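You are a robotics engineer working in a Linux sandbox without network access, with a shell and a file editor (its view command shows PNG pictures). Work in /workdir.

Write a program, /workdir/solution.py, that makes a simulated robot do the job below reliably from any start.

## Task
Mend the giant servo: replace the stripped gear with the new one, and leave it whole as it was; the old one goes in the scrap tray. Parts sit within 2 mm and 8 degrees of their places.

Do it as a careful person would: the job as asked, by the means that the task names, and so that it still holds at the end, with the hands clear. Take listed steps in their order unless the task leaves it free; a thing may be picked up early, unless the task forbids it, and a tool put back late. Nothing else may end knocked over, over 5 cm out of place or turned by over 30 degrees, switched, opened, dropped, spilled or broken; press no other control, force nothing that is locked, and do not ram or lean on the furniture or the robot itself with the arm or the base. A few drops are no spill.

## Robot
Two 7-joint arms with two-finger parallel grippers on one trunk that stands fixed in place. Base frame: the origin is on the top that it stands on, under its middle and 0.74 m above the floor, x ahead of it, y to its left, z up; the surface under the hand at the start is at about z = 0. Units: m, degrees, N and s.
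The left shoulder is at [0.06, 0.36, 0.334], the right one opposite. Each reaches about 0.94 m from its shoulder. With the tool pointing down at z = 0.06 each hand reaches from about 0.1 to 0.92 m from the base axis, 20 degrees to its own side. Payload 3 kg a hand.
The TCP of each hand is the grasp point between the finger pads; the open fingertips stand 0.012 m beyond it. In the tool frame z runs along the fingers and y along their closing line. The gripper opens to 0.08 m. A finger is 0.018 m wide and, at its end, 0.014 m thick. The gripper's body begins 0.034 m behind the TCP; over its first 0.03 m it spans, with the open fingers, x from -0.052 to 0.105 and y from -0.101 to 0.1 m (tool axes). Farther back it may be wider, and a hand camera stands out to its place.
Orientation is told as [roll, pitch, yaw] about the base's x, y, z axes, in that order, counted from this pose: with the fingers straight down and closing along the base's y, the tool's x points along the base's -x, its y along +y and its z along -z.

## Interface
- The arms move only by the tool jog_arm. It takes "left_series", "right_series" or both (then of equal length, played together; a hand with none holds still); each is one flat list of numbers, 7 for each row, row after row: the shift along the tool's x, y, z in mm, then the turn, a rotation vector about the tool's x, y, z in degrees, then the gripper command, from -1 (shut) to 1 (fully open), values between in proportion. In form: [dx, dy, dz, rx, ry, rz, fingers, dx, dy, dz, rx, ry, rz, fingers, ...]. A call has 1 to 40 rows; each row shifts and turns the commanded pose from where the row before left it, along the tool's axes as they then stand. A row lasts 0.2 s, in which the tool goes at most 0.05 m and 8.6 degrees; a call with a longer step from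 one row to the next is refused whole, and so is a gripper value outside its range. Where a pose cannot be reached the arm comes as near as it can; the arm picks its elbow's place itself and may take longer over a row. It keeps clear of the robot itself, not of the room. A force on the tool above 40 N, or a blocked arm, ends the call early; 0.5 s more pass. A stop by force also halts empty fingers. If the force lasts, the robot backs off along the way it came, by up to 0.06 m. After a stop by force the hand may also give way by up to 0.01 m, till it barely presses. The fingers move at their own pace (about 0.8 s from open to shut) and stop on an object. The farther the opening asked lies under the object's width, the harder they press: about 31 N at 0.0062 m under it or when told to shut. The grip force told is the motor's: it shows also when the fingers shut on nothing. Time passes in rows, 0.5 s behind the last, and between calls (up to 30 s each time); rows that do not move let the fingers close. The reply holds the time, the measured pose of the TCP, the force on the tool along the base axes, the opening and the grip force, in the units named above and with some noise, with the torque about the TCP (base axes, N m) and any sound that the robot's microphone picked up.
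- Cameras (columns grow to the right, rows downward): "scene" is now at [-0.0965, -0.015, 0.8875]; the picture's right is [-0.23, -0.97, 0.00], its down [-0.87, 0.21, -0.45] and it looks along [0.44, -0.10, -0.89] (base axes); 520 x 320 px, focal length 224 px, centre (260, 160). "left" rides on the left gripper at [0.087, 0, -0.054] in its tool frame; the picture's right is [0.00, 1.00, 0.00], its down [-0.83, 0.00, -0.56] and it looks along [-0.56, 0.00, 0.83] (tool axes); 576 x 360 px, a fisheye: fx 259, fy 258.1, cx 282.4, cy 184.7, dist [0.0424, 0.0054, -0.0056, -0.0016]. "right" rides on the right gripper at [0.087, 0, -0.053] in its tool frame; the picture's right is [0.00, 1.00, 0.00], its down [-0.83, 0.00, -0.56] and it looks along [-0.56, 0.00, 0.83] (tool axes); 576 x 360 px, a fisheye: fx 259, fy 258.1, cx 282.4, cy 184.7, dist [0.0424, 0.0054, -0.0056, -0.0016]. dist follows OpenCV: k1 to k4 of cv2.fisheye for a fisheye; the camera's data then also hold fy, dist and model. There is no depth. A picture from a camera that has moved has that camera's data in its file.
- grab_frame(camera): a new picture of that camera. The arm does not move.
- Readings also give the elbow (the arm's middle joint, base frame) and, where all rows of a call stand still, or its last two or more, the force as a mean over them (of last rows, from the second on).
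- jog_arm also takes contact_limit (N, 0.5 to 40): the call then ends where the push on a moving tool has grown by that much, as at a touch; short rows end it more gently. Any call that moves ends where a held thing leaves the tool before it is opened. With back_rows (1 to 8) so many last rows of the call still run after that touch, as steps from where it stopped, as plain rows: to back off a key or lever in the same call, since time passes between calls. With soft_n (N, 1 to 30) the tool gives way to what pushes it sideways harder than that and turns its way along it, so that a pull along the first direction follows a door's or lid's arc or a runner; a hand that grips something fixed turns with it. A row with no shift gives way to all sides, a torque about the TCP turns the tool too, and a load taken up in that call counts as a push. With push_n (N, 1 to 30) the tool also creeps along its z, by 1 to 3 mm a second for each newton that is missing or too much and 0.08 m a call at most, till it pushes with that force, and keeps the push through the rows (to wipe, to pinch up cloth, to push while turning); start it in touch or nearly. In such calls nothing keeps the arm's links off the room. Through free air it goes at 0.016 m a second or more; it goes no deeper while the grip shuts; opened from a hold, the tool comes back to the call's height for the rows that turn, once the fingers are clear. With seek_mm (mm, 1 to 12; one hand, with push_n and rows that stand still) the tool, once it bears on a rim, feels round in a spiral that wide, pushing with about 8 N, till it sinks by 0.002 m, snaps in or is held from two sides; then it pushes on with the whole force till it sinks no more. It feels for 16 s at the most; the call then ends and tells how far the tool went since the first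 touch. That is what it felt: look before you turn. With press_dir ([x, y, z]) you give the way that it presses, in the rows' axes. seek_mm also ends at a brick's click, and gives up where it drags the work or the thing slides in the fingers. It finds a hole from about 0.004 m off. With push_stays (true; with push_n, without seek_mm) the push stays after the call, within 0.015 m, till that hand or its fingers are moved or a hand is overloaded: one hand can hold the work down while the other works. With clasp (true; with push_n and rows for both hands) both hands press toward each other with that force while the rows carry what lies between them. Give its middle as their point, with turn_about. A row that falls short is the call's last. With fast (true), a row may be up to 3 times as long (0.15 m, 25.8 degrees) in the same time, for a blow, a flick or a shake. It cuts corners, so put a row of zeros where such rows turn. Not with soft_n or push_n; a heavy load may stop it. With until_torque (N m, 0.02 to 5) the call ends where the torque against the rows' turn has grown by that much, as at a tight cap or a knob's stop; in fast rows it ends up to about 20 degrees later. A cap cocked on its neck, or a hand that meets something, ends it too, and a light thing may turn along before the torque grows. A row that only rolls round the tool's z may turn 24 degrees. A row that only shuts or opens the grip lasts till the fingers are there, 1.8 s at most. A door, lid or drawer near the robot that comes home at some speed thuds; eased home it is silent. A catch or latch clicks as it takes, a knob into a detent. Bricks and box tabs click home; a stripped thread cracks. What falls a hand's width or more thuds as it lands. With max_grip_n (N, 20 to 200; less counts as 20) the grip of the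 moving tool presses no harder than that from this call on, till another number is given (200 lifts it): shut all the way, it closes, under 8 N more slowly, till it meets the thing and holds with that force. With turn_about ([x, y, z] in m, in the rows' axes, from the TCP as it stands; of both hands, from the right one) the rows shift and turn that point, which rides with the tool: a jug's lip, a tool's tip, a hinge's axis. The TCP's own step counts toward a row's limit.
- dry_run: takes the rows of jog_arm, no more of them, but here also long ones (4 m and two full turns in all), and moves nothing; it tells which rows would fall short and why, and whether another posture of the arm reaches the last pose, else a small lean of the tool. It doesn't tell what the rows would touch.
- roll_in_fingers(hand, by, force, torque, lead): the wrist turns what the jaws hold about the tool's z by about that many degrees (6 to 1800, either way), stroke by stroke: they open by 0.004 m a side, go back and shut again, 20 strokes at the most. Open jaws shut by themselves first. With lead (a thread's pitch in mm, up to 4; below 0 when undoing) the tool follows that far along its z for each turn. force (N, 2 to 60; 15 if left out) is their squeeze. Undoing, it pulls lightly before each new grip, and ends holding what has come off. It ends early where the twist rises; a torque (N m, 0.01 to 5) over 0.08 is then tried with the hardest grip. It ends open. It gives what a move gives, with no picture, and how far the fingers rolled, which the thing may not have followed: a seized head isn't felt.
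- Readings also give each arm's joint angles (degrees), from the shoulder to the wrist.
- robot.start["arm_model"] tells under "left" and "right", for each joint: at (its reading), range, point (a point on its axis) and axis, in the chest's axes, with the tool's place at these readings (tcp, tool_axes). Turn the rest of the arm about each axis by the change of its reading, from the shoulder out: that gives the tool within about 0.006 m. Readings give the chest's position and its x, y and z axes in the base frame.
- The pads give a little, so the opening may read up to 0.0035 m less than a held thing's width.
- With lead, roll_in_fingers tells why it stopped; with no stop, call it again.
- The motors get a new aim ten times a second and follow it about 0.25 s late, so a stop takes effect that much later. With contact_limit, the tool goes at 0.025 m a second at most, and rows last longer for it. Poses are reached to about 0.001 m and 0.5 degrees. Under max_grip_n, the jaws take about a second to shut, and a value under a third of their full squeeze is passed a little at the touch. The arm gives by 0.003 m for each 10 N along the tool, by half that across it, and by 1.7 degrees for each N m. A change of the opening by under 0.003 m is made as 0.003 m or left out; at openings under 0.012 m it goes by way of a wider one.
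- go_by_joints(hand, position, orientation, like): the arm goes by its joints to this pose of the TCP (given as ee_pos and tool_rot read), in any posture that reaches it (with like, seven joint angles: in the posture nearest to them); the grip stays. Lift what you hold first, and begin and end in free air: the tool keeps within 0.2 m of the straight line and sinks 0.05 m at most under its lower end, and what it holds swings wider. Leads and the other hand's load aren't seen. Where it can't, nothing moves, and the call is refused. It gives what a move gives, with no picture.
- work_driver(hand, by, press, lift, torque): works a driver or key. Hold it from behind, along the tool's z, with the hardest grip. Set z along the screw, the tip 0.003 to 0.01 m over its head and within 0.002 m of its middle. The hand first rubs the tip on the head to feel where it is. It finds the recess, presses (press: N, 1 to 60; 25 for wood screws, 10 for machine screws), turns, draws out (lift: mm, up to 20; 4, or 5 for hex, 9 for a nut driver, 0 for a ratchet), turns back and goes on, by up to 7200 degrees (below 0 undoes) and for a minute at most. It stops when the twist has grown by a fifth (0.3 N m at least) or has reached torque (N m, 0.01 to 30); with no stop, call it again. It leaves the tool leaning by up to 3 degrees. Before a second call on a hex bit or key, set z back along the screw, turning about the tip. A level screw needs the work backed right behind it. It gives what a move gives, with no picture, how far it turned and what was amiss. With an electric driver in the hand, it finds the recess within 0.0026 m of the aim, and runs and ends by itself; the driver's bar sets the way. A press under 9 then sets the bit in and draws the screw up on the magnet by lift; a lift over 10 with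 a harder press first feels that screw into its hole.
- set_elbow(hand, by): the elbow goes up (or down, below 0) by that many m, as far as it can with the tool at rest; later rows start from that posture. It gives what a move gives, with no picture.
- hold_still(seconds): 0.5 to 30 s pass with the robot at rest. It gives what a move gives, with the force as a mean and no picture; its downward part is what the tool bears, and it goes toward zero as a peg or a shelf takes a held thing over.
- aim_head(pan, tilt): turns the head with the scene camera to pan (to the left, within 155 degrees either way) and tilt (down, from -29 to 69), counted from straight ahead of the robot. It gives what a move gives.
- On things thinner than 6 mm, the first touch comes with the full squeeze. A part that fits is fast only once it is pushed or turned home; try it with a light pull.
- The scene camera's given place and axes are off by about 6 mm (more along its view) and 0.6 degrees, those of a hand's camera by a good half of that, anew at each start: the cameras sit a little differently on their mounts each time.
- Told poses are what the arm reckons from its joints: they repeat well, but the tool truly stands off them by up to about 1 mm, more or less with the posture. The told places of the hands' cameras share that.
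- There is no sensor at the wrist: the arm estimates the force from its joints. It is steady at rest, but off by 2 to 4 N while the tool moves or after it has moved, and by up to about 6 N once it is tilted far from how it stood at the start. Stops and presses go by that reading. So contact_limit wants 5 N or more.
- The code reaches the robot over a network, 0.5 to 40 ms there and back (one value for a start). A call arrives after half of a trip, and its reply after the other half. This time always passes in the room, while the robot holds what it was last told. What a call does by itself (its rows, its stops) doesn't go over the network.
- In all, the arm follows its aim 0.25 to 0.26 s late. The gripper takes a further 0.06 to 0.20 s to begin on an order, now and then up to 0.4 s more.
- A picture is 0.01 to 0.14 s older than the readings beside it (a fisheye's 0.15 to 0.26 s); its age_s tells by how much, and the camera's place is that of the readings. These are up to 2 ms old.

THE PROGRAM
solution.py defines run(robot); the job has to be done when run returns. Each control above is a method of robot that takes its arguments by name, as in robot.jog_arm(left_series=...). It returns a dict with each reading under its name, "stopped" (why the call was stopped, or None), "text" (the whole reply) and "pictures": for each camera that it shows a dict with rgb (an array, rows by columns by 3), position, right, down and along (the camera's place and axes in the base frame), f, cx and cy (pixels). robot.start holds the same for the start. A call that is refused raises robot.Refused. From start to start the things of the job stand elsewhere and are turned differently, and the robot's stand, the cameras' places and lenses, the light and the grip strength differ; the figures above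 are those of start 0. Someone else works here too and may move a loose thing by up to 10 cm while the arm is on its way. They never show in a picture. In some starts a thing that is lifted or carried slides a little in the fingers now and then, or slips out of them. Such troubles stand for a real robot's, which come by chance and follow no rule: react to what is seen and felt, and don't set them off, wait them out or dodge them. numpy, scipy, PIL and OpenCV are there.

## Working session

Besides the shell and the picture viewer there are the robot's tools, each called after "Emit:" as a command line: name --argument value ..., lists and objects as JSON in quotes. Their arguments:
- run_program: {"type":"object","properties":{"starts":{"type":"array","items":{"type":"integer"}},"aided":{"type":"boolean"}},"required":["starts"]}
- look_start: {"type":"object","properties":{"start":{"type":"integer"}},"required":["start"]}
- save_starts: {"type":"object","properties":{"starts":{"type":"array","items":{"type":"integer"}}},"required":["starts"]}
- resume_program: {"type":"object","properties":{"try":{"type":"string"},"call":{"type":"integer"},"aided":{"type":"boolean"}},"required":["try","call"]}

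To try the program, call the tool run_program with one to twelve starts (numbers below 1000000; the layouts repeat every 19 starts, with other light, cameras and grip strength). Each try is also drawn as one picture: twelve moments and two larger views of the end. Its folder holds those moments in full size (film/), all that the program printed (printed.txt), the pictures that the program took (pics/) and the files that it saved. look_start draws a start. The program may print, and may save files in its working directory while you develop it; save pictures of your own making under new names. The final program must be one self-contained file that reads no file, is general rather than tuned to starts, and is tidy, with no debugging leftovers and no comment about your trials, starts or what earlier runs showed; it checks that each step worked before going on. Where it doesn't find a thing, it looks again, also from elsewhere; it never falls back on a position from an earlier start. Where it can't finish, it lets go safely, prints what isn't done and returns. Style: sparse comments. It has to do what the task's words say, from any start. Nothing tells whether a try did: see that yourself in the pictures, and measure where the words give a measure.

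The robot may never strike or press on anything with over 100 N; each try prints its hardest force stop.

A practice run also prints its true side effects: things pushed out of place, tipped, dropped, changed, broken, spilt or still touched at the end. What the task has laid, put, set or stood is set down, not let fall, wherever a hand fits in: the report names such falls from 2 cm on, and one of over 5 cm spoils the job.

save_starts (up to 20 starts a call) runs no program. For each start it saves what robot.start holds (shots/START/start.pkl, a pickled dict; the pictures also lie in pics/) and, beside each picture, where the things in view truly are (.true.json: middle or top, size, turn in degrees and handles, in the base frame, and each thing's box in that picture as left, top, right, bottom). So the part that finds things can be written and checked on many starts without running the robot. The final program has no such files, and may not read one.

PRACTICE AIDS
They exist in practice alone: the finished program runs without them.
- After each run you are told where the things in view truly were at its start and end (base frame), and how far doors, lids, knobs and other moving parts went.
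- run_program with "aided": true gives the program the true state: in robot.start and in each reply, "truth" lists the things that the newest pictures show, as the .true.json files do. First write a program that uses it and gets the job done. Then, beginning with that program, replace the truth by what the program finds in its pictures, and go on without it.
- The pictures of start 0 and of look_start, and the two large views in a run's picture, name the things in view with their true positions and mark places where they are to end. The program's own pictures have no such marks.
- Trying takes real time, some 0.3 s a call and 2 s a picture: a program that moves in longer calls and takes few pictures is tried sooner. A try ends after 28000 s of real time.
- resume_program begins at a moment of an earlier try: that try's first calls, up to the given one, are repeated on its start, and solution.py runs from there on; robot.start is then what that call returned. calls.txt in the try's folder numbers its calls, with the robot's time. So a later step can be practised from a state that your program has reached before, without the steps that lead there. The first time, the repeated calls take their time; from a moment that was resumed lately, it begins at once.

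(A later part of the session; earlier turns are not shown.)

View /tmp/sc0.png

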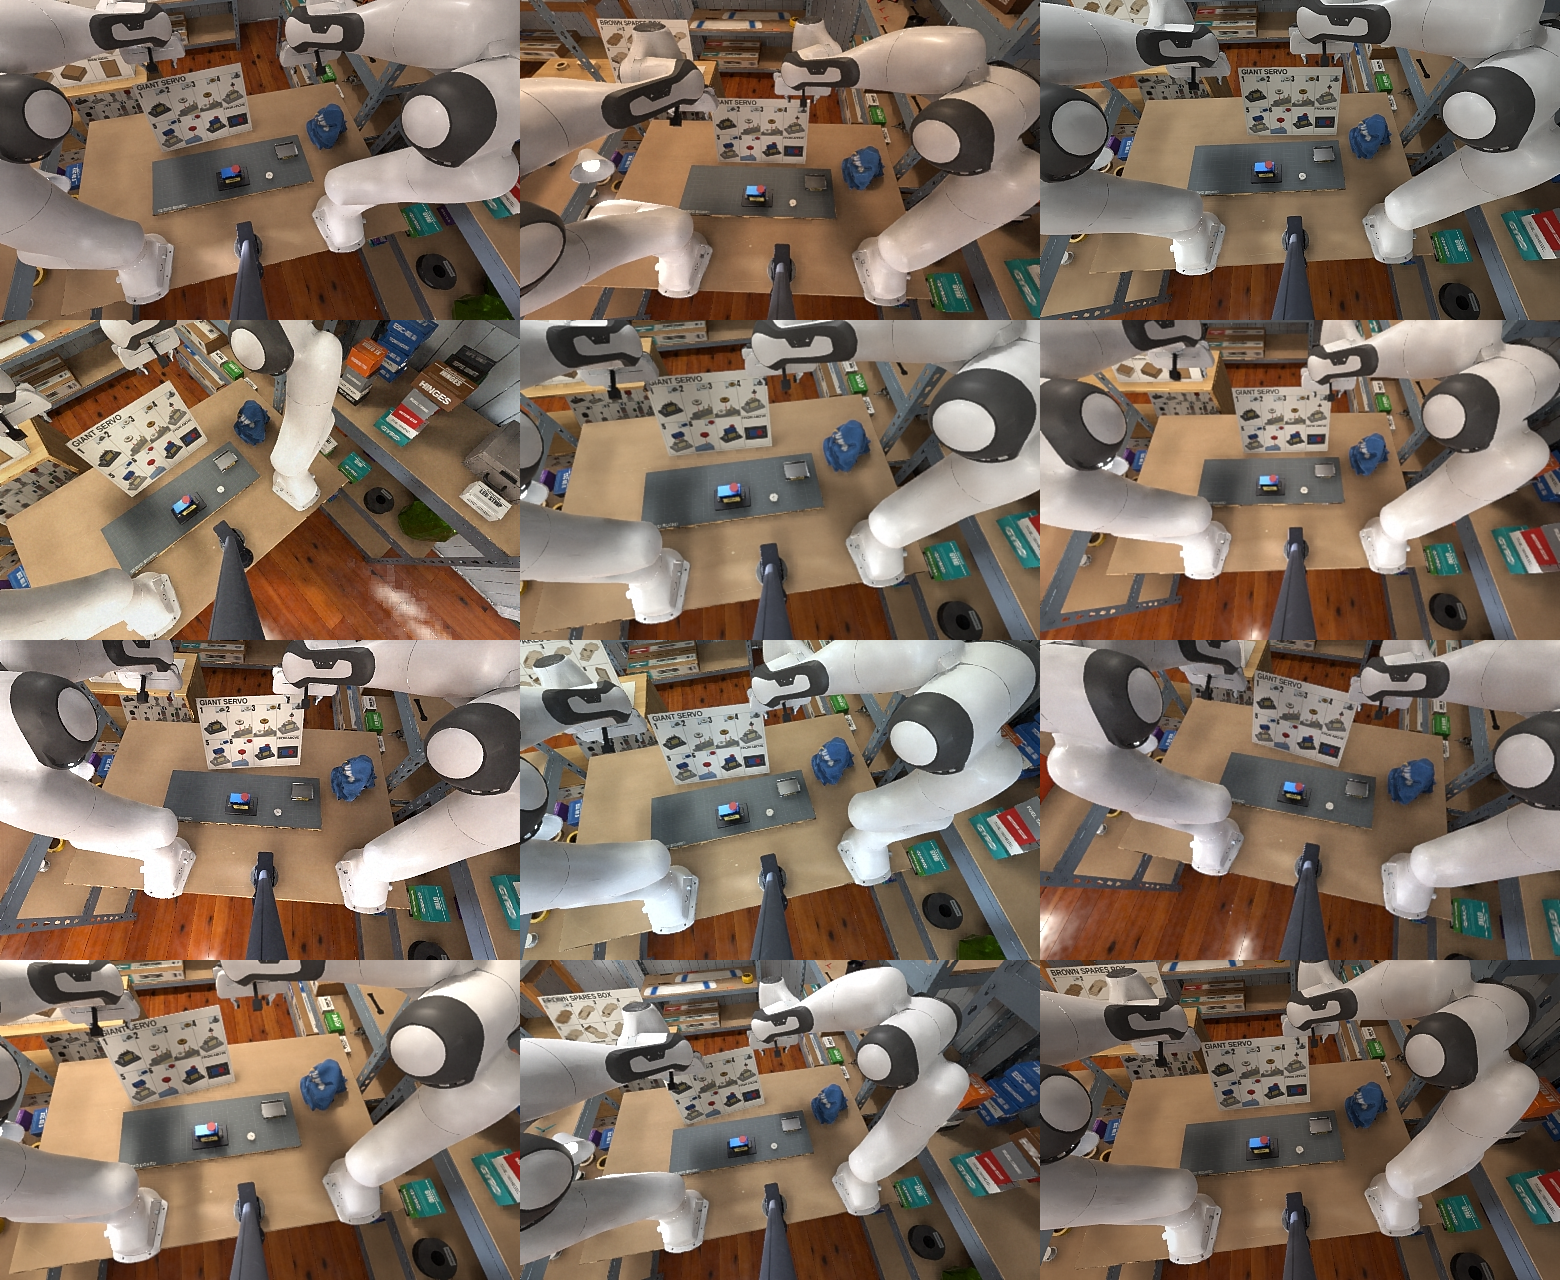

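View /tmp/sc1.png

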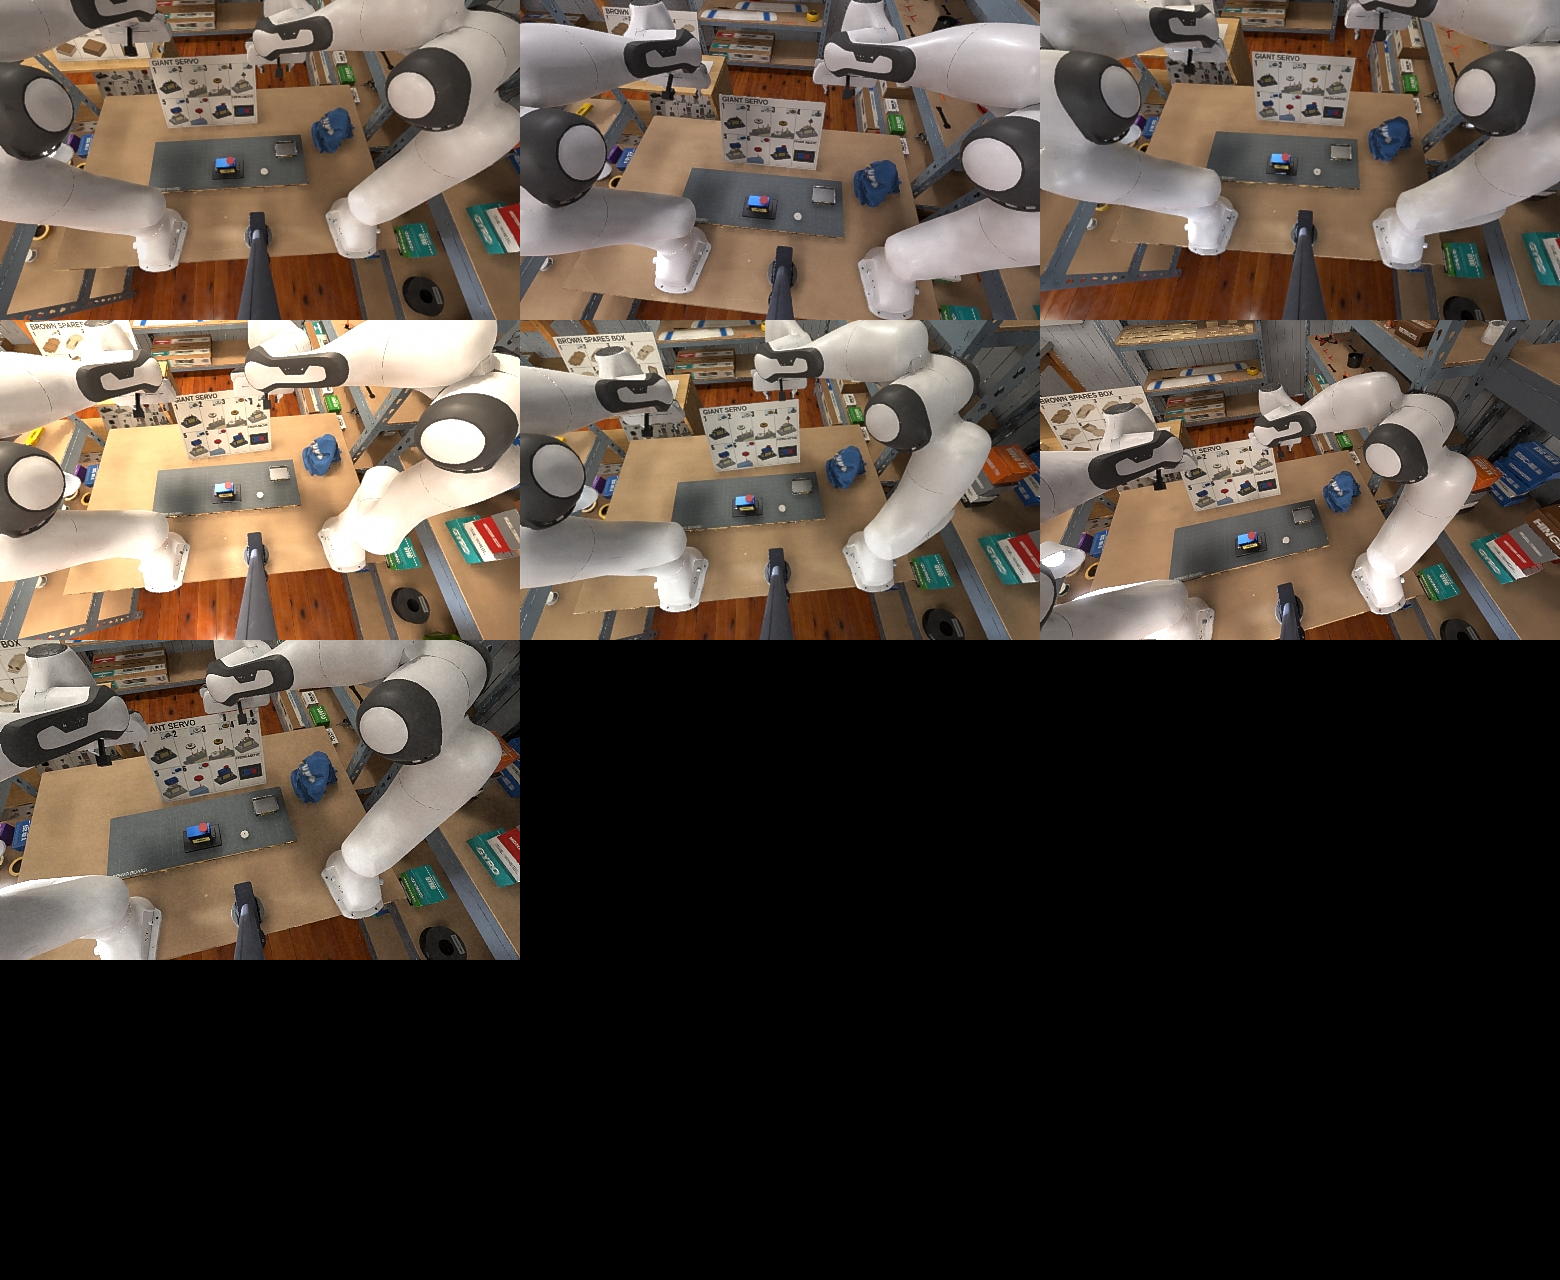

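```bash
mkdir -p /workdir/dev; cd /workdir; cat > dev/base.py <<'EOF'
import numpy as np, cv2, pickle
from scipy.spatial.transform import Rotation as Rot
R0=np.diag([-1.,1,-1])
def rot(rpy): return Rot.from_euler('xyz',rpy,degrees=True).as_matrix()@R0
class Arm:
    def __init__(s,robot,side):
        s.r=robot; s.side=side; s.last=robot.start; s.g=1.0
    @property
    def p(s): return np.array(s.last[s.side+'_ee_pos'])
    @property
    def R(s): return rot(s.last[s.side+'_tool_rot'])
    def rows(s,p,R,step=0.04,ang=8):
        p0,R0_=s.p,s.R
        rv=Rot.from_matrix(R0_.T@R).as_rotvec()
        n=max(1,int(np.ceil(max(np.linalg.norm(p-p0)/step,np.degrees(np.linalg.norm(rv))/ang))))
        out=[];Rc=R0_
        for i in range(n):
            out+=list(Rc.T@(p-p0)/n*1000)+list(np.degrees(rv)/n)+[s.g]
            Rc=Rc@Rot.from_rotvec(rv/n).as_matrix()
        return [float(v) for v in out]
    def go(s,p,rpy=(0,0,0),step=0.04,**k):
        s.last=s.r.jog_arm(**{s.side+'_series':s.rows(np.array(p,float),rot(rpy),step)},**k)
        print('go',np.round(p,4),rpy,'->',s.p,s.last[s.side+'_tool_rot'],s.last[s.side+'_wrist_force'],s.last['stopped'],list(s.last.get('pictures',{})))
        return s.last
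    def grip(s,g,**k):
        s.g=g
        s.last=s.r.jog_arm(**{s.side+'_series':[0,0,0,0,0,0,g]},**k)
        print('grip',g,s.last[s.side+'_gripper_width'],s.last[s.side+'_grip_force'],s.last['stopped'])
    def snap(s,name,cam=None):
        r=s.r.grab_frame(camera=cam or s.side)
        pickle.dump(r,open(name+'.pkl','wb'))
        return r
EOF
cat dev/base.py > solution.py; cat >> solution.py <<'EOF'
def run(robot):
    a=Arm(robot,'right')
    print(robot.start.get('truth'))
    a.go([0.36,-0.2,0.33])
    print(a.last['text']); print(a.last.keys())
    a.go([0.40,-0.02,0.26],(0,-15,0)); r=a.snap('l1'); print(r['text']); print(r.keys())
    a.go([0.42,0.05,0.22],(0,-20,0)); a.snap('l2')
    a.go([0.42,-0.02,0.15],(0,-20,0)); a.snap('l3')
    a.go([0.31,0.0,0.2]); a.snap('s1')
    a.go([0.31,0.0,0.14]); a.snap('s2')
    a.go([0.275,0.0,0.14]); a.snap('s3')
    a.go([0.275,-0.14,0.14]); a.snap('s4')
    a.go([0.275,-0.14,0.06]); a.snap('s5')
    a.go([0.375,-0.24,0.10]); a.snap('s6')
    a.go([0.275,-0.14,0.16],(0,0,90)); a.snap('s7')
    a.go([0.275,-0.009,0.14],(0,0,90)); a.snap('s8')
    a.go([0.275,-0.14,0.2],(0,0,0))
EOF
```

```text
(no output)
```

Emit:
run_program --starts '[0]' --aided true

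```text
start 0: the program ran to its end; ended at 20 s after 24 calls; force stops 0; side effects: none; picture: runs/002_start0/film.png
truly, at the start (base frame, m): new gear middle [0.255, -0.14, 0.03], turned -90.0 degrees; output gear middle [0.275, -0.009, 0.096], turned -90.0 degrees; gear cover middle [0.275, 0.01, 0.083], turned -90.0 degrees; servo wheel middle [0.275, -0.009, 0.107], turned -90.0 degrees; scrap tray top [0.355, -0.24, 0.019], turned -90.0 degrees; giant servo leaflet middle [0.589, 0.096, 0.133], turned -86.0 degrees; club t-shirt middle [0.444, -0.465, 0.035], its own corners (two of the hem, then the upper outer ends) [[0.363, -0.461, 0.002], [0.439, -0.442, 0.001], [0.46, -0.563, 0.001], [0.383, -0.392, 0.003]], the middle of its top edge [0.535, -0.518, 0.002], 17% lying open; scrap tray middle [0.355, -0.24, 0.026], turned -90.0 degrees; carbon arm middle [0.658, -0.685, 0.213], turned -176.0 degrees
truly, at the end (base frame, m): new gear middle [0.255, -0.14, 0.03], turned -90.0 degrees; gear cover middle [0.275, 0.01, 0.083], turned -90.0 degrees; servo wheel middle [0.275, -0.009, 0.107], turned -90.0 degrees; scrap tray top [0.355, -0.24, 0.019], turned -90.0 degrees; scrap tray middle [0.355, -0.24, 0.026], turned -90.0 degrees; giant servo middle [0.275, 0.01, 0.054], turned -90.0 degrees; servo board middle [0.315, 0.01, 0.015], turned -90.0 degrees; giant servo leaflet middle [0.589, 0.096, 0.133], turned -86.0 degrees; club t-shirt middle [0.444, -0.465, 0.035], its own corners (two of the hem, then the upper outer ends) [[0.363, -0.461, 0.002], [0.439, -0.442, 0.001], [0.46, -0.563, 0.001], [0.383, -0.392, 0.003]], the middle of its top edge [0.535, -0.518, 0.002], 17% lying open
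.1]
left_wrist_torque: [0.0, -0.05, 0.01]
left_gripper_width: 0.08
left_grip_force: 0.1
left_joint angles: [12.6, 11.0, 4.5, 106.9, -1.0, 62.2, 17.4]
left_elbow: [0.1961, 0.3231, 0.6292]
right_ee_pos: [0.3598, -0.2001, 0.3297]
right_tool_rot: [-0.2, 0.0, 0.2]
right_wrist_force: [-2.3, 0.3, -0.6]
right_wrist_torque: [-0.15, -0.15, 0.01]
right_gripper_width: 0.08
right_grip_force: 0.1
right_joint angles: [11.0, -39.2, 15.8, 154.0, 10.8, 64.5, 18.5]
right_elbow: [-0.08, -0.3639, 0.6291]
right joints allow a turn about the tool's z of: [130.0, -290.0]
chest position: [0.0001, 0.0002, 0.3339]
chest axes: [[1.0, 0.0, 0.0], [0.0, 1.0, 0.0], [0.0, 0.0, 1.0]]
head pan, tilt: [-13.4, 63.4]
dict_keys(['stopped', 'text', 'clock', 'left_ee_pos', 'left_tool_rot', 'left_wrist_force', 'left_wrist_torque', 'left_gripper_width', 'left_grip_force', 'left_joint angles', 'left_elbow', 'right_ee_pos', 'right_tool_rot', 'right_wrist_force', 'right_wrist_torque', 'right_gripper_width', 'right_grip_force', 'right_joint angles', 'right_elbow', "right joints allow a turn about the tool's z of", 'chest position', 'chest axes', 'head pan, tilt', 'truth', 'pictures'])
go [ 0.4  -0.02  0.26] (0, -15, 0) -> [ 0.4002 -0.0191  0.2614] [0.2, -14.9, -0.4] [-1.4, 0.4, -3.1] None []
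taken
dict_keys(['stopped', 'text', 'taken', 'truth', 'pictures'])
go [0.42 0.05 0.22] (0, -20, 0) -> [0.4206 0.0496 0.2196] [0.0, -20.1, 0.1] [0.8, 0.2, -1.1] None []
go [ 0.42 -0.02  0.15] (0, -20, 0) -> [ 0.4194 -0.0197  0.1502] [0.2, -20.2, 0.1] [-0.9, 1.0, -2.4] None []
go [0.31 0.   0.2 ] (0, 0, 0) -> [ 0.3105 -0.      0.1998] [0.1, 0.0, -0.1] [-1.9, 0.8, -0.9] None []
go [0.31 0.   0.14] (0, 0, 0) -> [0.3097 0.0004 0.141 ] [-0.4, 0.3, 0.2] [0.1, 1.6, 0.1] None []
go [0.275 0.    0.14 ] (0, 0, 0) -> [ 0.2753 -0.0011  0.1396] [0.3, 0.0, -0.4] [-0.9, -0.1, -0.8] None []
go [ 0.275 -0.14   0.14 ] (0, 0, 0) -> [ 0.2757 -0.139   0.1395] [0.3, -0.3, 0.2] [-2.8, 1.7, -0.7] None []
go [ 0.275 -0.14   0.06 ] (0, 0, 0) -> [ 0.2745 -0.1405  0.0607] [-0.3, 0.1, 0.3] [-0.5, -0.7, -0.3] None []
go [ 0.375 -0.24   0.1  ] (0, 0, 0) -> [ 0.3744 -0.2413  0.0996] [-0.1, 0.4, -0.1] [-1.6, 1.5, -1.5] None []
go [ 0.275 -0.14   0.16 ] (0, 0, 90) -> [ 0.2753 -0.1394  0.1601] [-0.5, 0.1, 89.9] [-0.6, -0.5, -1.4] None []
go [ 0.275 -0.009  0.14 ] (0, 0, 90) -> [ 0.275  -0.0093  0.14  ] [0.0, 0.2, 89.7] [-1.6, 1.5, -0.6] None []
go [ 0.275 -0.14   0.2  ] (0, 0, 0) -> [ 0.2762 -0.1404  0.1991] [0.5, 0.1, 0.0] [-0.2, 1.4, -0.4] None []
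```

```bash
cd /workdir; ls -R runs/002_start0; cat runs/002_start0/calls.txt; head -c 3000 runs/002_start0/printed.txt; cat > dev/mont.py <<'EOF'
import sys,cv2,numpy as np
def mont(files,out,cols=2,scale=1.5,crop=None,rot=False):
    ims=[]
    for f in files:
        im=cv2.imread(f)
        if crop: im=im[crop[1]:crop[3],crop[0]:crop[2]]
        if rot: im=im[::-1,::-1]
        im=cv2.resize(im,None,fx=scale,fy=scale,interpolation=cv2.INTER_CUBIC)
        cv2.putText(im,f.split('/')[-1][:-4],(5,18),0,0.6,(0,255,255),2)
        ims.append(im)
    h=max(i.shape[0] for i in ims);w=max(i.shape[1] for i in ims)
    rows=(len(ims)+cols-1)//cols
    W=np.zeros((rows*h,cols*w,3),np.uint8)
    for k,i in enumerate(ims): W[k//cols*h:k//cols*h+i.shape[0],k%cols*w:k%cols*w+i.shape[1]]=i
    cv2.imwrite(out,W)
if __name__=='__main__':
    import argparse
    a=argparse.ArgumentParser();a.add_argument('files',nargs='+');a.add_argument('-o',default='/tmp/m.png');a.add_argument('-c',type=int,default=2);a.add_argument('-s',type=float,default=1.5);a.add_argument('--crop',type=int,nargs=4);a.add_argument('-r',action='store_true')
    a=a.parse_args();mont(a.files,a.o,a.c,a.s,a.crop,a.r)
EOF
```

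```text
runs/002_start0:
calls.txt
film
film.png
l1.pkl
l2.pkl
l3.pkl
pics
printed.txt
s1.pkl
s2.pkl
s3.pkl
s4.pkl
s5.pkl
s6.pkl
s7.pkl
s8.pkl
solution.py

runs/002_start0/film:
00_0s.png
01_0s.png
02_6s.png
03_6s.png
04_6s.png
05_11s.png
06_11s.png
07_17s.png
08_17s.png
09_17s.png
10_20s.png
11_20s.png

runs/002_start0/pics:
000_left.json
000_left.png
000_right.json
000_right.png
000_scene.json
000_scene.png
003_right.json
003_right.png
005_right.json
005_right.png
008_right.json
008_right.png
010_right.json
010_right.png
012_right.json
012_right.png
014_right.json
014_right.png
016_right.json
016_right.png
019_right.json
019_right.png
021_right.json
021_right.png
023_right.json
023_right.png
026_right.json
026_right.png
1 1.7 s jog_arm
2 3.3 s jog_arm
3 3.3 s grab_frame
4 4.5 s jog_arm
5 4.5 s grab_frame
6 5.7 s jog_arm
7 5.7 s grab_frame
8 7.0 s jog_arm
9 7.0 s grab_frame
10 7.9 s jog_arm
11 7.9 s grab_frame
12 8.6 s jog_arm
13 8.6 s grab_frame
14 9.9 s jog_arm
15 9.9 s grab_frame
16 11.5 s jog_arm
17 11.5 s grab_frame
18 12.8 s jog_arm
19 12.8 s grab_frame
20 15.8 s jog_arm
21 15.8 s grab_frame
22 17.1 s jog_arm
23 17.1 s grab_frame
24 20.0 s jog_arm
[{'name': 'new gear', 'centre': [0.255, -0.14, 0.03], 'size': [0.027, 0.027, 0.01], 'yaw': -90.0, 'tilt': 0, 'foot_top_z': [0.025, 0.035]}, {'name': 'output gear', 'centre': [0.275, -0.009, 0.096], 'size': [0.027, 0.027, 0.022], 'yaw': -90.0, 'tilt': 0, 'foot_top_z': [0.085, 0.107]}, {'name': 'gear cover', 'centre': [0.275, 0.01, 0.083], 'size': [0.074, 0.035, 0.028], 'yaw': -90.0, 'tilt': 0, 'foot_top_z': [0.069, 0.097]}, {'name': 'servo wheel', 'centre': [0.275, -0.009, 0.107], 'size': [0.032, 0.032, 0.013], 'yaw': -90.0, 'tilt': 0, 'foot_top_z': [0.101, 0.114]}, {'name': 'scrap tray', 'top': [0.355, -0.24, 0.019], 'size':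 [0.084, 0.064], 'yaw': -90.0}, {'name': 'giant servo leaflet', 'centre': [0.589, 0.096, 0.133], 'size': [0.42, 0.193, 0.265], 'yaw': -86.0, 'tilt': 0, 'foot_top_z': [0.0, 0.265]}, {'name': 'club t-shirt', 'centre': [0.444, -0.465, 0.035], 'corners': [[0.416, -0.565, 0.006], [0.546, -0.529, 0.008], [0.482, -0.38, 0.01], [0.335, -0.397, 0.004]], 'top_z': 0.127, 'own_corners': [[0.363, -0.461, 0.002], [0.439, -0.442, 0.001], [0.46, -0.563, 0.001], [0.383, -0.392, 0.003]], 'lies_open': 0.17, 'neck': [0.535, -0.518, 0.002]}, {'name': 'scrap tray', 'centre': [0.355, -0.24, 0.026], 'size': [0.09, 0.07, 0.022], 'yaw': -90.0, 'tilt': 0, 'foot_top_z': [0.015, 0.037]}, {'name': 'carbon arm', 'centre': [0.658, -0.685, 0.213], 'size': [0.115, 0.026, 0.005], 'yaw': -176.0, 'tilt': 0, 'foot_top_z': [0.21, 0.215]}]
go [ 0.36 -0.2   0.33] (0, 0, 0) -> [ 0.3598 -0.2001  0.3297] [-0.2, 0.0, 0.2] [-2.3, 0.3, -0.6] None []
clock: 1.7
left_ee_pos: [0.6408, 0.1838, 0.3154]
left_tool_rot: [0.0, 0.0, -0.1]
left_wrist_force: [-0.5, -0.3, 0.1]
left_wrist_torque: [0.0, -0.05, 0.01]
left_gripper_width: 0.08
left_grip_force: 0.1
left_joint angles: [12.6, 11.0, 4.5, 106.9, -1.0, 62.2, 17.4]
left_elbow: [0.1961, 0.3231, 0.6292]
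right_ee_pos: [0.3598, -0.2001, 0.3297]
right_tool_rot: [-0.2, 0.0, 0.2]
right_wrist_force: [-2.3, 0.3, -0.6]
right_wrist_torque: [-0.15, -0.15, 0.01]
right_gripper_width: 0.08
right_grip_force: 0.1
right_joint angles: [11.0, -39.2, 15.8, 154.0, 10.8, 64.5, 18.5]
right_elbow: [-0.08, -0.3639, 0.6291]
right joints allow a turn about the tool's z of: [130.0, -290.0]
chest position: [0.0001, 0.0002, 0.3339]
chest axes: [[1.0, 0.0, 0.0], [0.0, 1.0, 0.0], [0.0, 0.0, 1.0]]
head pan, tilt: [-13.4, 63.4]
dict_keys(['stopped', 'text', 'clock', 'left_ee_pos', 'left_tool_rot', 'left_wrist_force', 'left_wrist_torque', 'left_gripper_width', 'left_grip_force', 'left_joint angles', 'left_elbow', 'right_ee_pos', 'right_tool_rot', 'right_wrist_force', 'right_wrist_torque', 'right_gripper_width', 'right_grip_force', 'right_joint angles', 'right_elbow', "right joints allow a turn about the tool's z of", 'chest position', 'chest axes', 'head pan, tilt', 'truth', 'pictures'])
go [ 0.4  -0.02  0.26] (0, -15, 0) -> [ 0.4002 -0.0191  0.2614] [0.2, -14.9, -0.4] [-1.4, 0.4, -3.1] None []
taken
dict_keys(['stopped', 'text', 'taken', 'truth', 'pictures'])
go [0
```

```bash
cd /workdir; P=runs/002_start0/pics; python3 dev/mont.py $P/003_right.png $P/005_right.png -r -c 1 -s 2.5 -o /tmp/m1.png;  python3 dev/mont.py $P/008_right.png $P/010_right.png $P/012_right.png $P/014_right.png $P/016_right.png $P/019_right.png $P/021_right.png $P/023_right.png $P/026_right.png -r -c 3 -s 1.1 -o /tmp/m2.png
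```

```text
(no output)
```

View /tmp/m1.png

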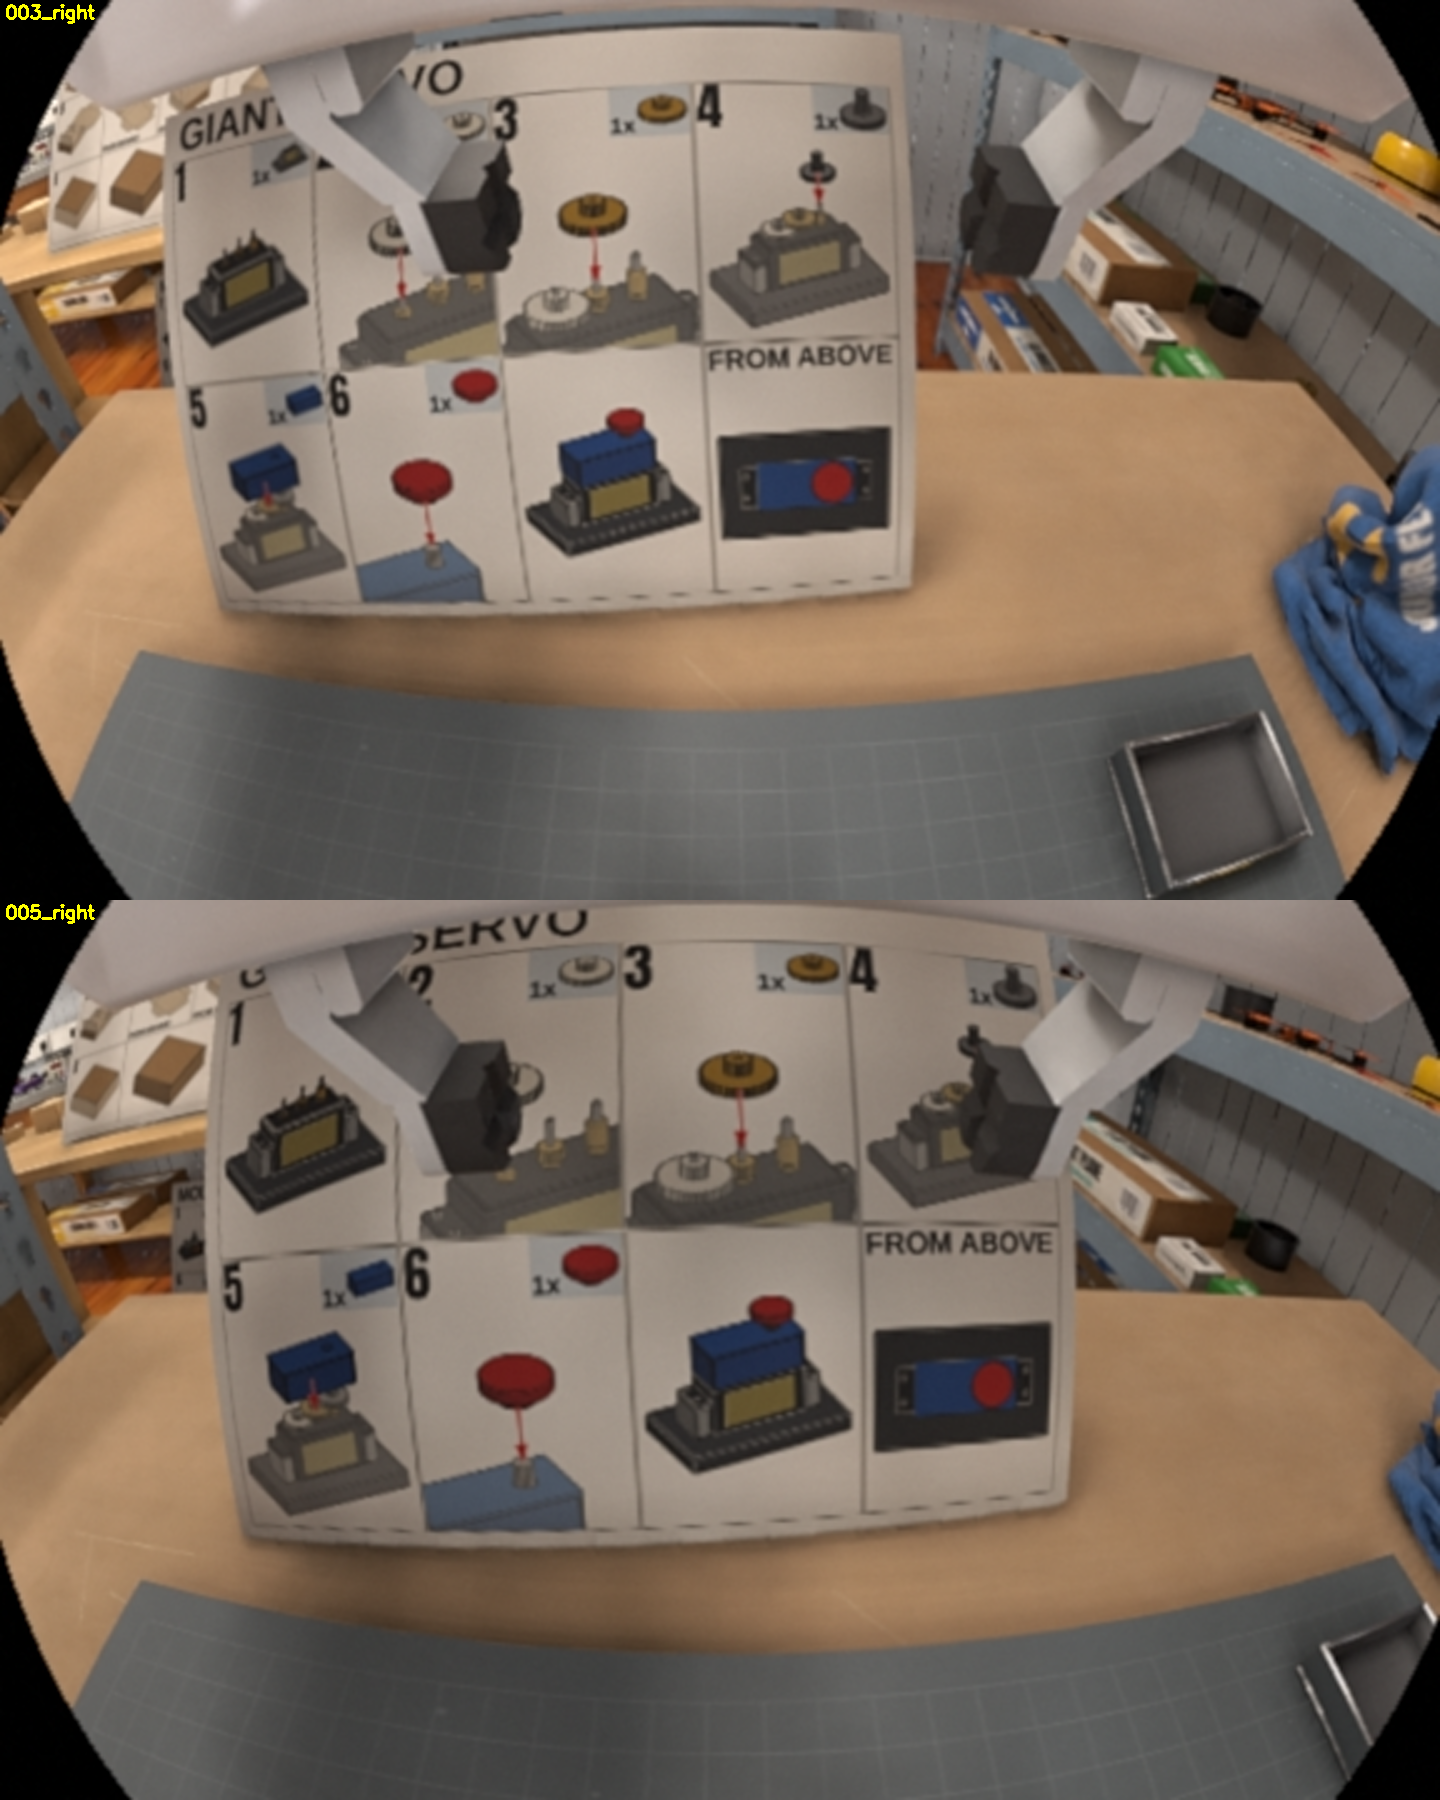

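View /tmp/m2.png

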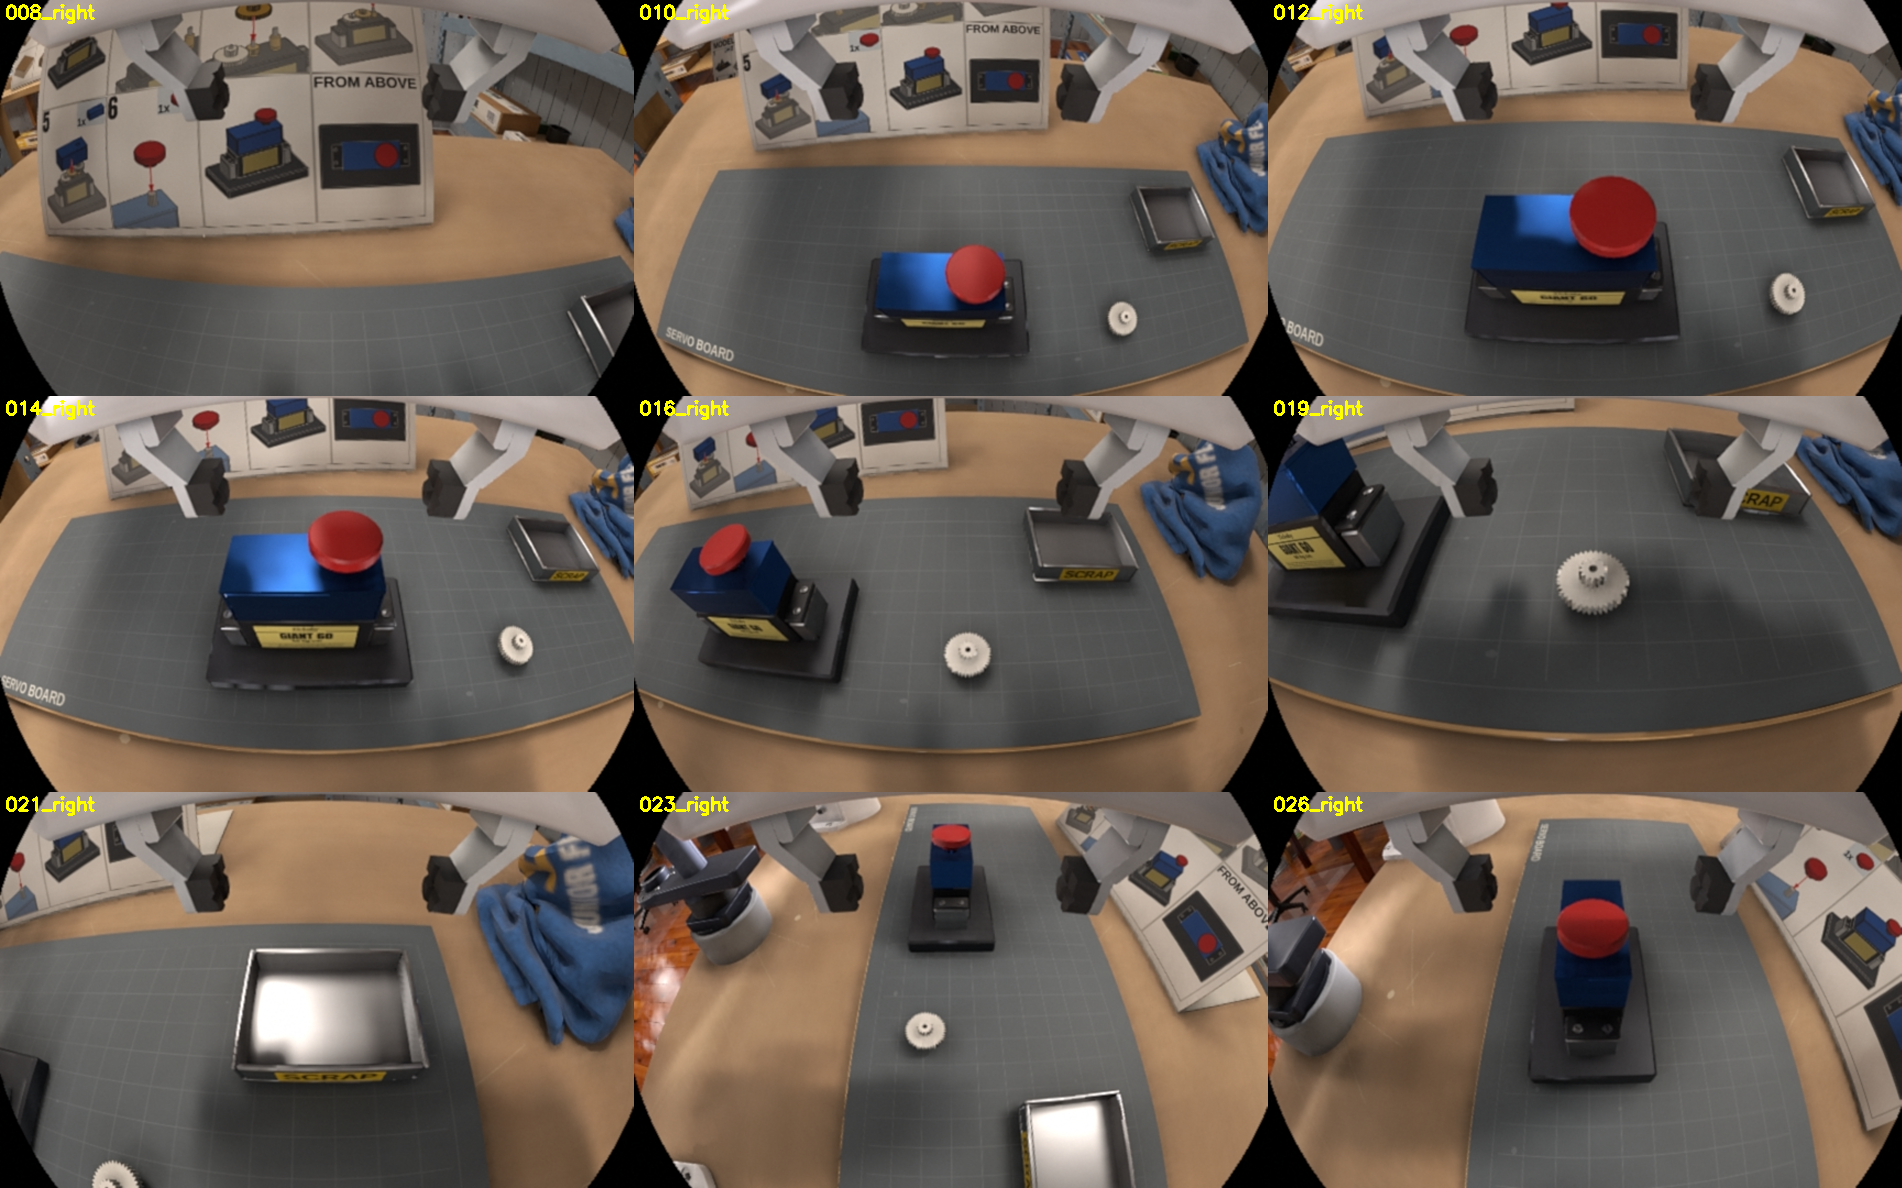

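```bash
cd /workdir; cat > dev/base.py <<'EOF'
import numpy as np, cv2, pickle
from scipy.spatial.transform import Rotation as Rot
np.set_printoptions(precision=4,suppress=True,linewidth=200)
R0=np.diag([-1.,1,-1])
def rot(rpy): return Rot.from_euler('xyz',rpy,degrees=True).as_matrix()@R0
class Arm:
    def __init__(s,robot,side):
        s.r=robot; s.side=side; s.last=robot.start; s.g=1.0
        s.cp=s.p; s.cR=s.R
    @property
    def p(s): return np.array(s.last[s.side+'_ee_pos'])
    @property
    def R(s): return rot(s.last[s.side+'_tool_rot'])
    def rows(s,p,R,step=0.04,ang=8):
        p0,R0_=s.cp,s.cR
        rv=Rot.from_matrix(R0_.T@R).as_rotvec()
        n=max(1,int(np.ceil(max(np.linalg.norm(p-p0)/step,np.degrees(np.linalg.norm(rv))/ang))))
        out=[];Rc=R0_
        for i in range(n):
            out+=list(Rc.T@(p-p0)/n*1000)+list(np.degrees(rv)/n)+[s.g]
            Rc=Rc@Rot.from_rotvec(rv/n).as_matrix()
        s.cp,s.cR=p,R
        return [float(v) for v in out]
    def show(s,tag):
        L=s.last
        extra=[l for l in L['text'].split('\n') if not l.startswith(('left_','right_','chest','head','clock','right joints','left joints'))]
        print(tag,'t',L['clock'],'p',s.p*1000,'e',(s.p-s.cp)*1000,L[s.side+'_tool_rot'],'F',L[s.side+'_wrist_force'],'T',L[s.side+'_wrist_torque'],'w',L[s.side+'_gripper_width'],L[s.side+'_grip_force'],L['stopped'],extra)
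    def go(s,p,rpy=None,step=0.04,still=0,**k):
        R=s.cR if rpy is None else rot(rpy)
        s.last=s.r.jog_arm(**{s.side+'_series':s.rows(np.array(p,float),R,step)+[0,0,0,0,0,0,s.g]*still},**k)
        s.show('go')
        if s.last['stopped']: s.cp=s.p; s.cR=s.R
        return s.last
    def by(s,d,**k): return s.go(s.cp+np.array(d),**k)
    def width(s,w,**k): s.grip(w/0.04-1,**k)
    def grip(s,g,**k):
        s.g=g
        s.last=s.r.jog_arm(**{s.side+'_series':[0,0,0,0,0,0,g]},**k)
        s.show('grip')
    def hold(s,t=0.5):
        s.last=s.r.hold_still(seconds=t); s.show('hold')
    def snap(s,name,cam=None):
        r=s.r.grab_frame(camera=cam or s.side)
        r['arm']={k:v for k,v in s.last.items() if k not in('pictures',)}
        pickle.dump(r,open(name+'.pkl','wb'))
        return r
    def truth(s,r=None):
        for t in (r or s.last).get('truth',[]):
            if any(k in t['name'] for k in('gear','wheel')): print('   ',{k:v for k,v in t.items() if k!='box'})
EOF
cat dev/base.py > solution.py; cat >> solution.py <<'EOF'
def run(robot):
    a=Arm(robot,'right'); b=Arm(robot,'left')
    b.go([0.40,0.30,0.33])
    b.go([0.275,0.20,0.25],(0,0,-90))
    b.go([0.275,0.11,0.13],(0,-35,-90)); b.snap('b0')
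    a.go([0.30,-0.2,0.3],(0,0,45))
    a.go([0.275,-0.009,0.15],(0,0,90)); a.hold(); a.hold(1); a.hold(2)
    for d in ([.0002,0,0],)*4+([-.0002,0,0],)*4+([0,.0002,0],)*4+([0,-.0002,0],)*4+([0,0,-.0002],)*4+([0,0,.0002],)*4:
        a.by(d)
    a.width(0.045); a.snap('a1'); a.grip(-1); a.snap('a2'); b.snap('b1'); a.width(0.045)
    a.go([0.275,-0.009,0.116],step=0.01); a.snap('a3'); b.snap('b2')
    a.grip(-1,max_grip_n=30); a.hold(); a.snap('a4'); b.snap('b3')
    for i in range(10):
        a.by([0,0,0.001],still=2)
    a.truth(a.snap('a5')); b.snap('b4')
    a.by([0,0,0.02],step=0.005)
    a.truth(a.snap('a6')); b.snap('b5')
EOF
```

```text
(no output)
```

Emit:
run_program --starts '[0]' --aided true

```text
start 0: the program ran to its end; ended at 53 s after 61 calls; force stops 0; side effects: giant horn is still touched; picture: runs/003_start0/film.png
truly, at the start (base frame, m): new gear middle [0.255, -0.14, 0.03], turned -90.0 degrees; output gear middle [0.275, -0.009, 0.096], turned -90.0 degrees; gear cover middle [0.275, 0.01, 0.083], turned -90.0 degrees; servo wheel middle [0.275, -0.009, 0.107], turned -90.0 degrees; scrap tray top [0.355, -0.24, 0.019], turned -90.0 degrees; giant servo leaflet middle [0.589, 0.096, 0.133], turned -86.0 degrees; club t-shirt middle [0.444, -0.465, 0.035], its own corners (two of the hem, then the upper outer ends) [[0.363, -0.461, 0.002], [0.439, -0.442, 0.001], [0.46, -0.563, 0.001], [0.383, -0.392, 0.003]], the middle of its top edge [0.535, -0.518, 0.002], 17% lying open; scrap tray middle [0.355, -0.24, 0.026], turned -90.0 degrees; carbon arm middle [0.658, -0.685, 0.213], turned -176.0 degrees
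truly, at the end (base frame, m): new gear middle [0.255, -0.14, 0.03], turned -90.0 degrees; output gear middle [0.275, -0.009, 0.096], turned -90.0 degrees; gear cover middle [0.275, 0.01, 0.083], turned -90.0 degrees; servo wheel middle [0.275, -0.009, 0.137], turned -90.0 degrees; scrap tray top [0.355, -0.24, 0.019], turned -90.0 degrees; giant servo middle [0.275, 0.01, 0.054], turned -90.0 degrees; servo board middle [0.315, 0.01, 0.015], turned -90.0 degrees; scrap tray middle [0.355, -0.24, 0.026], turned -90.0 degrees; giant servo leaflet middle [0.589, 0.096, 0.133], turned -86.0 degrees
2.5 p [274.5  -9.  118.2] e [-0.5  0.   0.2] [0.0, 0.0, 89.9] F [-2.1, 1.5, -0.4] T [-0.18, -0.13, 0.02] w 0.0308 30.4 None ['heard: pop']
go t 43.6 p [274.4  -9.1 119.1] e [-0.6 -0.1  0.1] [0.0, 0.0, 89.9] F [-1.6, 1.7, -0.5] T [-0.22, -0.1, 0.0] w 0.0308 30.3 None []
go t 44.7 p [274.4  -9.  119.9] e [-0.6  0.  -0.1] [0.0, 0.0, 89.9] F [-2.2, 1.9, -0.6] T [-0.24, -0.16, -0.02] w 0.0308 31.1 None []
go t 45.8 p [274.3  -9.  120.8] e [-0.7  0.  -0.2] [0.0, 0.0, 89.9] F [-2.5, 1.7, -0.5] T [-0.19, -0.17, -0.03] w 0.0308 30.4 None []
go t 47.0 p [274.5  -9.2 122.3] e [-0.5 -0.2  0.3] [0.0, 0.0, 89.9] F [-2.8, 1.6, -0.7] T [-0.2, -0.18, -0.05] w 0.0308 31.5 None []
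go t 48.1 p [274.5  -8.8 123.7] e [-0.5  0.2  0.7] [0.0, 0.0, 89.9] F [-2.4, 1.1, -0.7] T [-0.17, -0.2, -0.02] w 0.0308 30.9 None []
go t 49.2 p [274.6  -8.8 124.6] e [-0.4  0.2  0.6] [0.0, 0.0, 89.9] F [-2.6, 1.6, -1.2] T [-0.2, -0.18, 0.01] w 0.0308 31.1 None []
go t 50.3 p [274.3  -8.7 125.4] e [-0.7  0.3  0.4] [0.0, 0.0, 89.9] F [-2.5, 1.8, -0.5] T [-0.17, -0.2, -0.01] w 0.0308 31.3 None []
go t 51.4 p [274.6  -8.6 126.5] e [-0.4  0.4  0.5] [0.0, 0.0, 89.9] F [-2.4, 1.7, 0.0] T [-0.26, -0.15, 0.0] w 0.0308 30.7 None []
    {'name': 'new gear', 'centre': [0.255, -0.14, 0.03], 'size': [0.027, 0.027, 0.01], 'yaw': -90.0, 'tilt': 0, 'foot_top_z': [0.025, 0.035]}
    {'name': 'output gear', 'centre': [0.275, -0.009, 0.096], 'size': [0.027, 0.027, 0.022], 'yaw': -90.0, 'tilt': 0, 'foot_top_z': [0.085, 0.107]}
    {'name': 'gear cover', 'centre': [0.275, 0.01, 0.083], 'size': [0.074, 0.035, 0.028], 'yaw': -90.0, 'tilt': 0, 'foot_top_z': [0.069, 0.097]}
    {'name': 'servo wheel', 'centre': [0.275, -0.009, 0.117], 'size': [0.032, 0.032, 0.013], 'yaw': -90.0, 'tilt': 0, 'foot_top_z': [0.111, 0.124]}
go t 52.7 p [274.5  -9.2 146.3] e [-0.5 -0.2  0.3] [0.0, 0.0, 90.0] F [-2.5, 0.6, -0.8] T [-0.01, -0.17, -0.04] w 0.0308 31.3 None []
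    {'name': 'new gear', 'centre': [0.255, -0.14, 0.03], 'size': [0.027, 0.027, 0.01], 'yaw': -90.0, 'tilt': 0, 'foot_top_z': [0.025, 0.035]}
    {'name': 'output gear', 'centre': [0.275, -0.009, 0.096], 'size': [0.027, 0.027, 0.022], 'yaw': -90.0, 'tilt': 0, 'foot_top_z': [0.085, 0.107]}
    {'name': 'gear cover', 'centre': [0.275, 0.01, 0.083], 'size': [0.074, 0.035, 0.028], 'yaw': -90.0, 'tilt': 0, 'foot_top_z': [0.069, 0.097]}
    {'name': 'servo wheel', 'centre': [0.275, -0.009, 0.137], 'size': [0.032, 0.032, 0.013], 'yaw': -90.0, 'tilt': 0, 'foot_top_z': [0.131, 0.144]}
```

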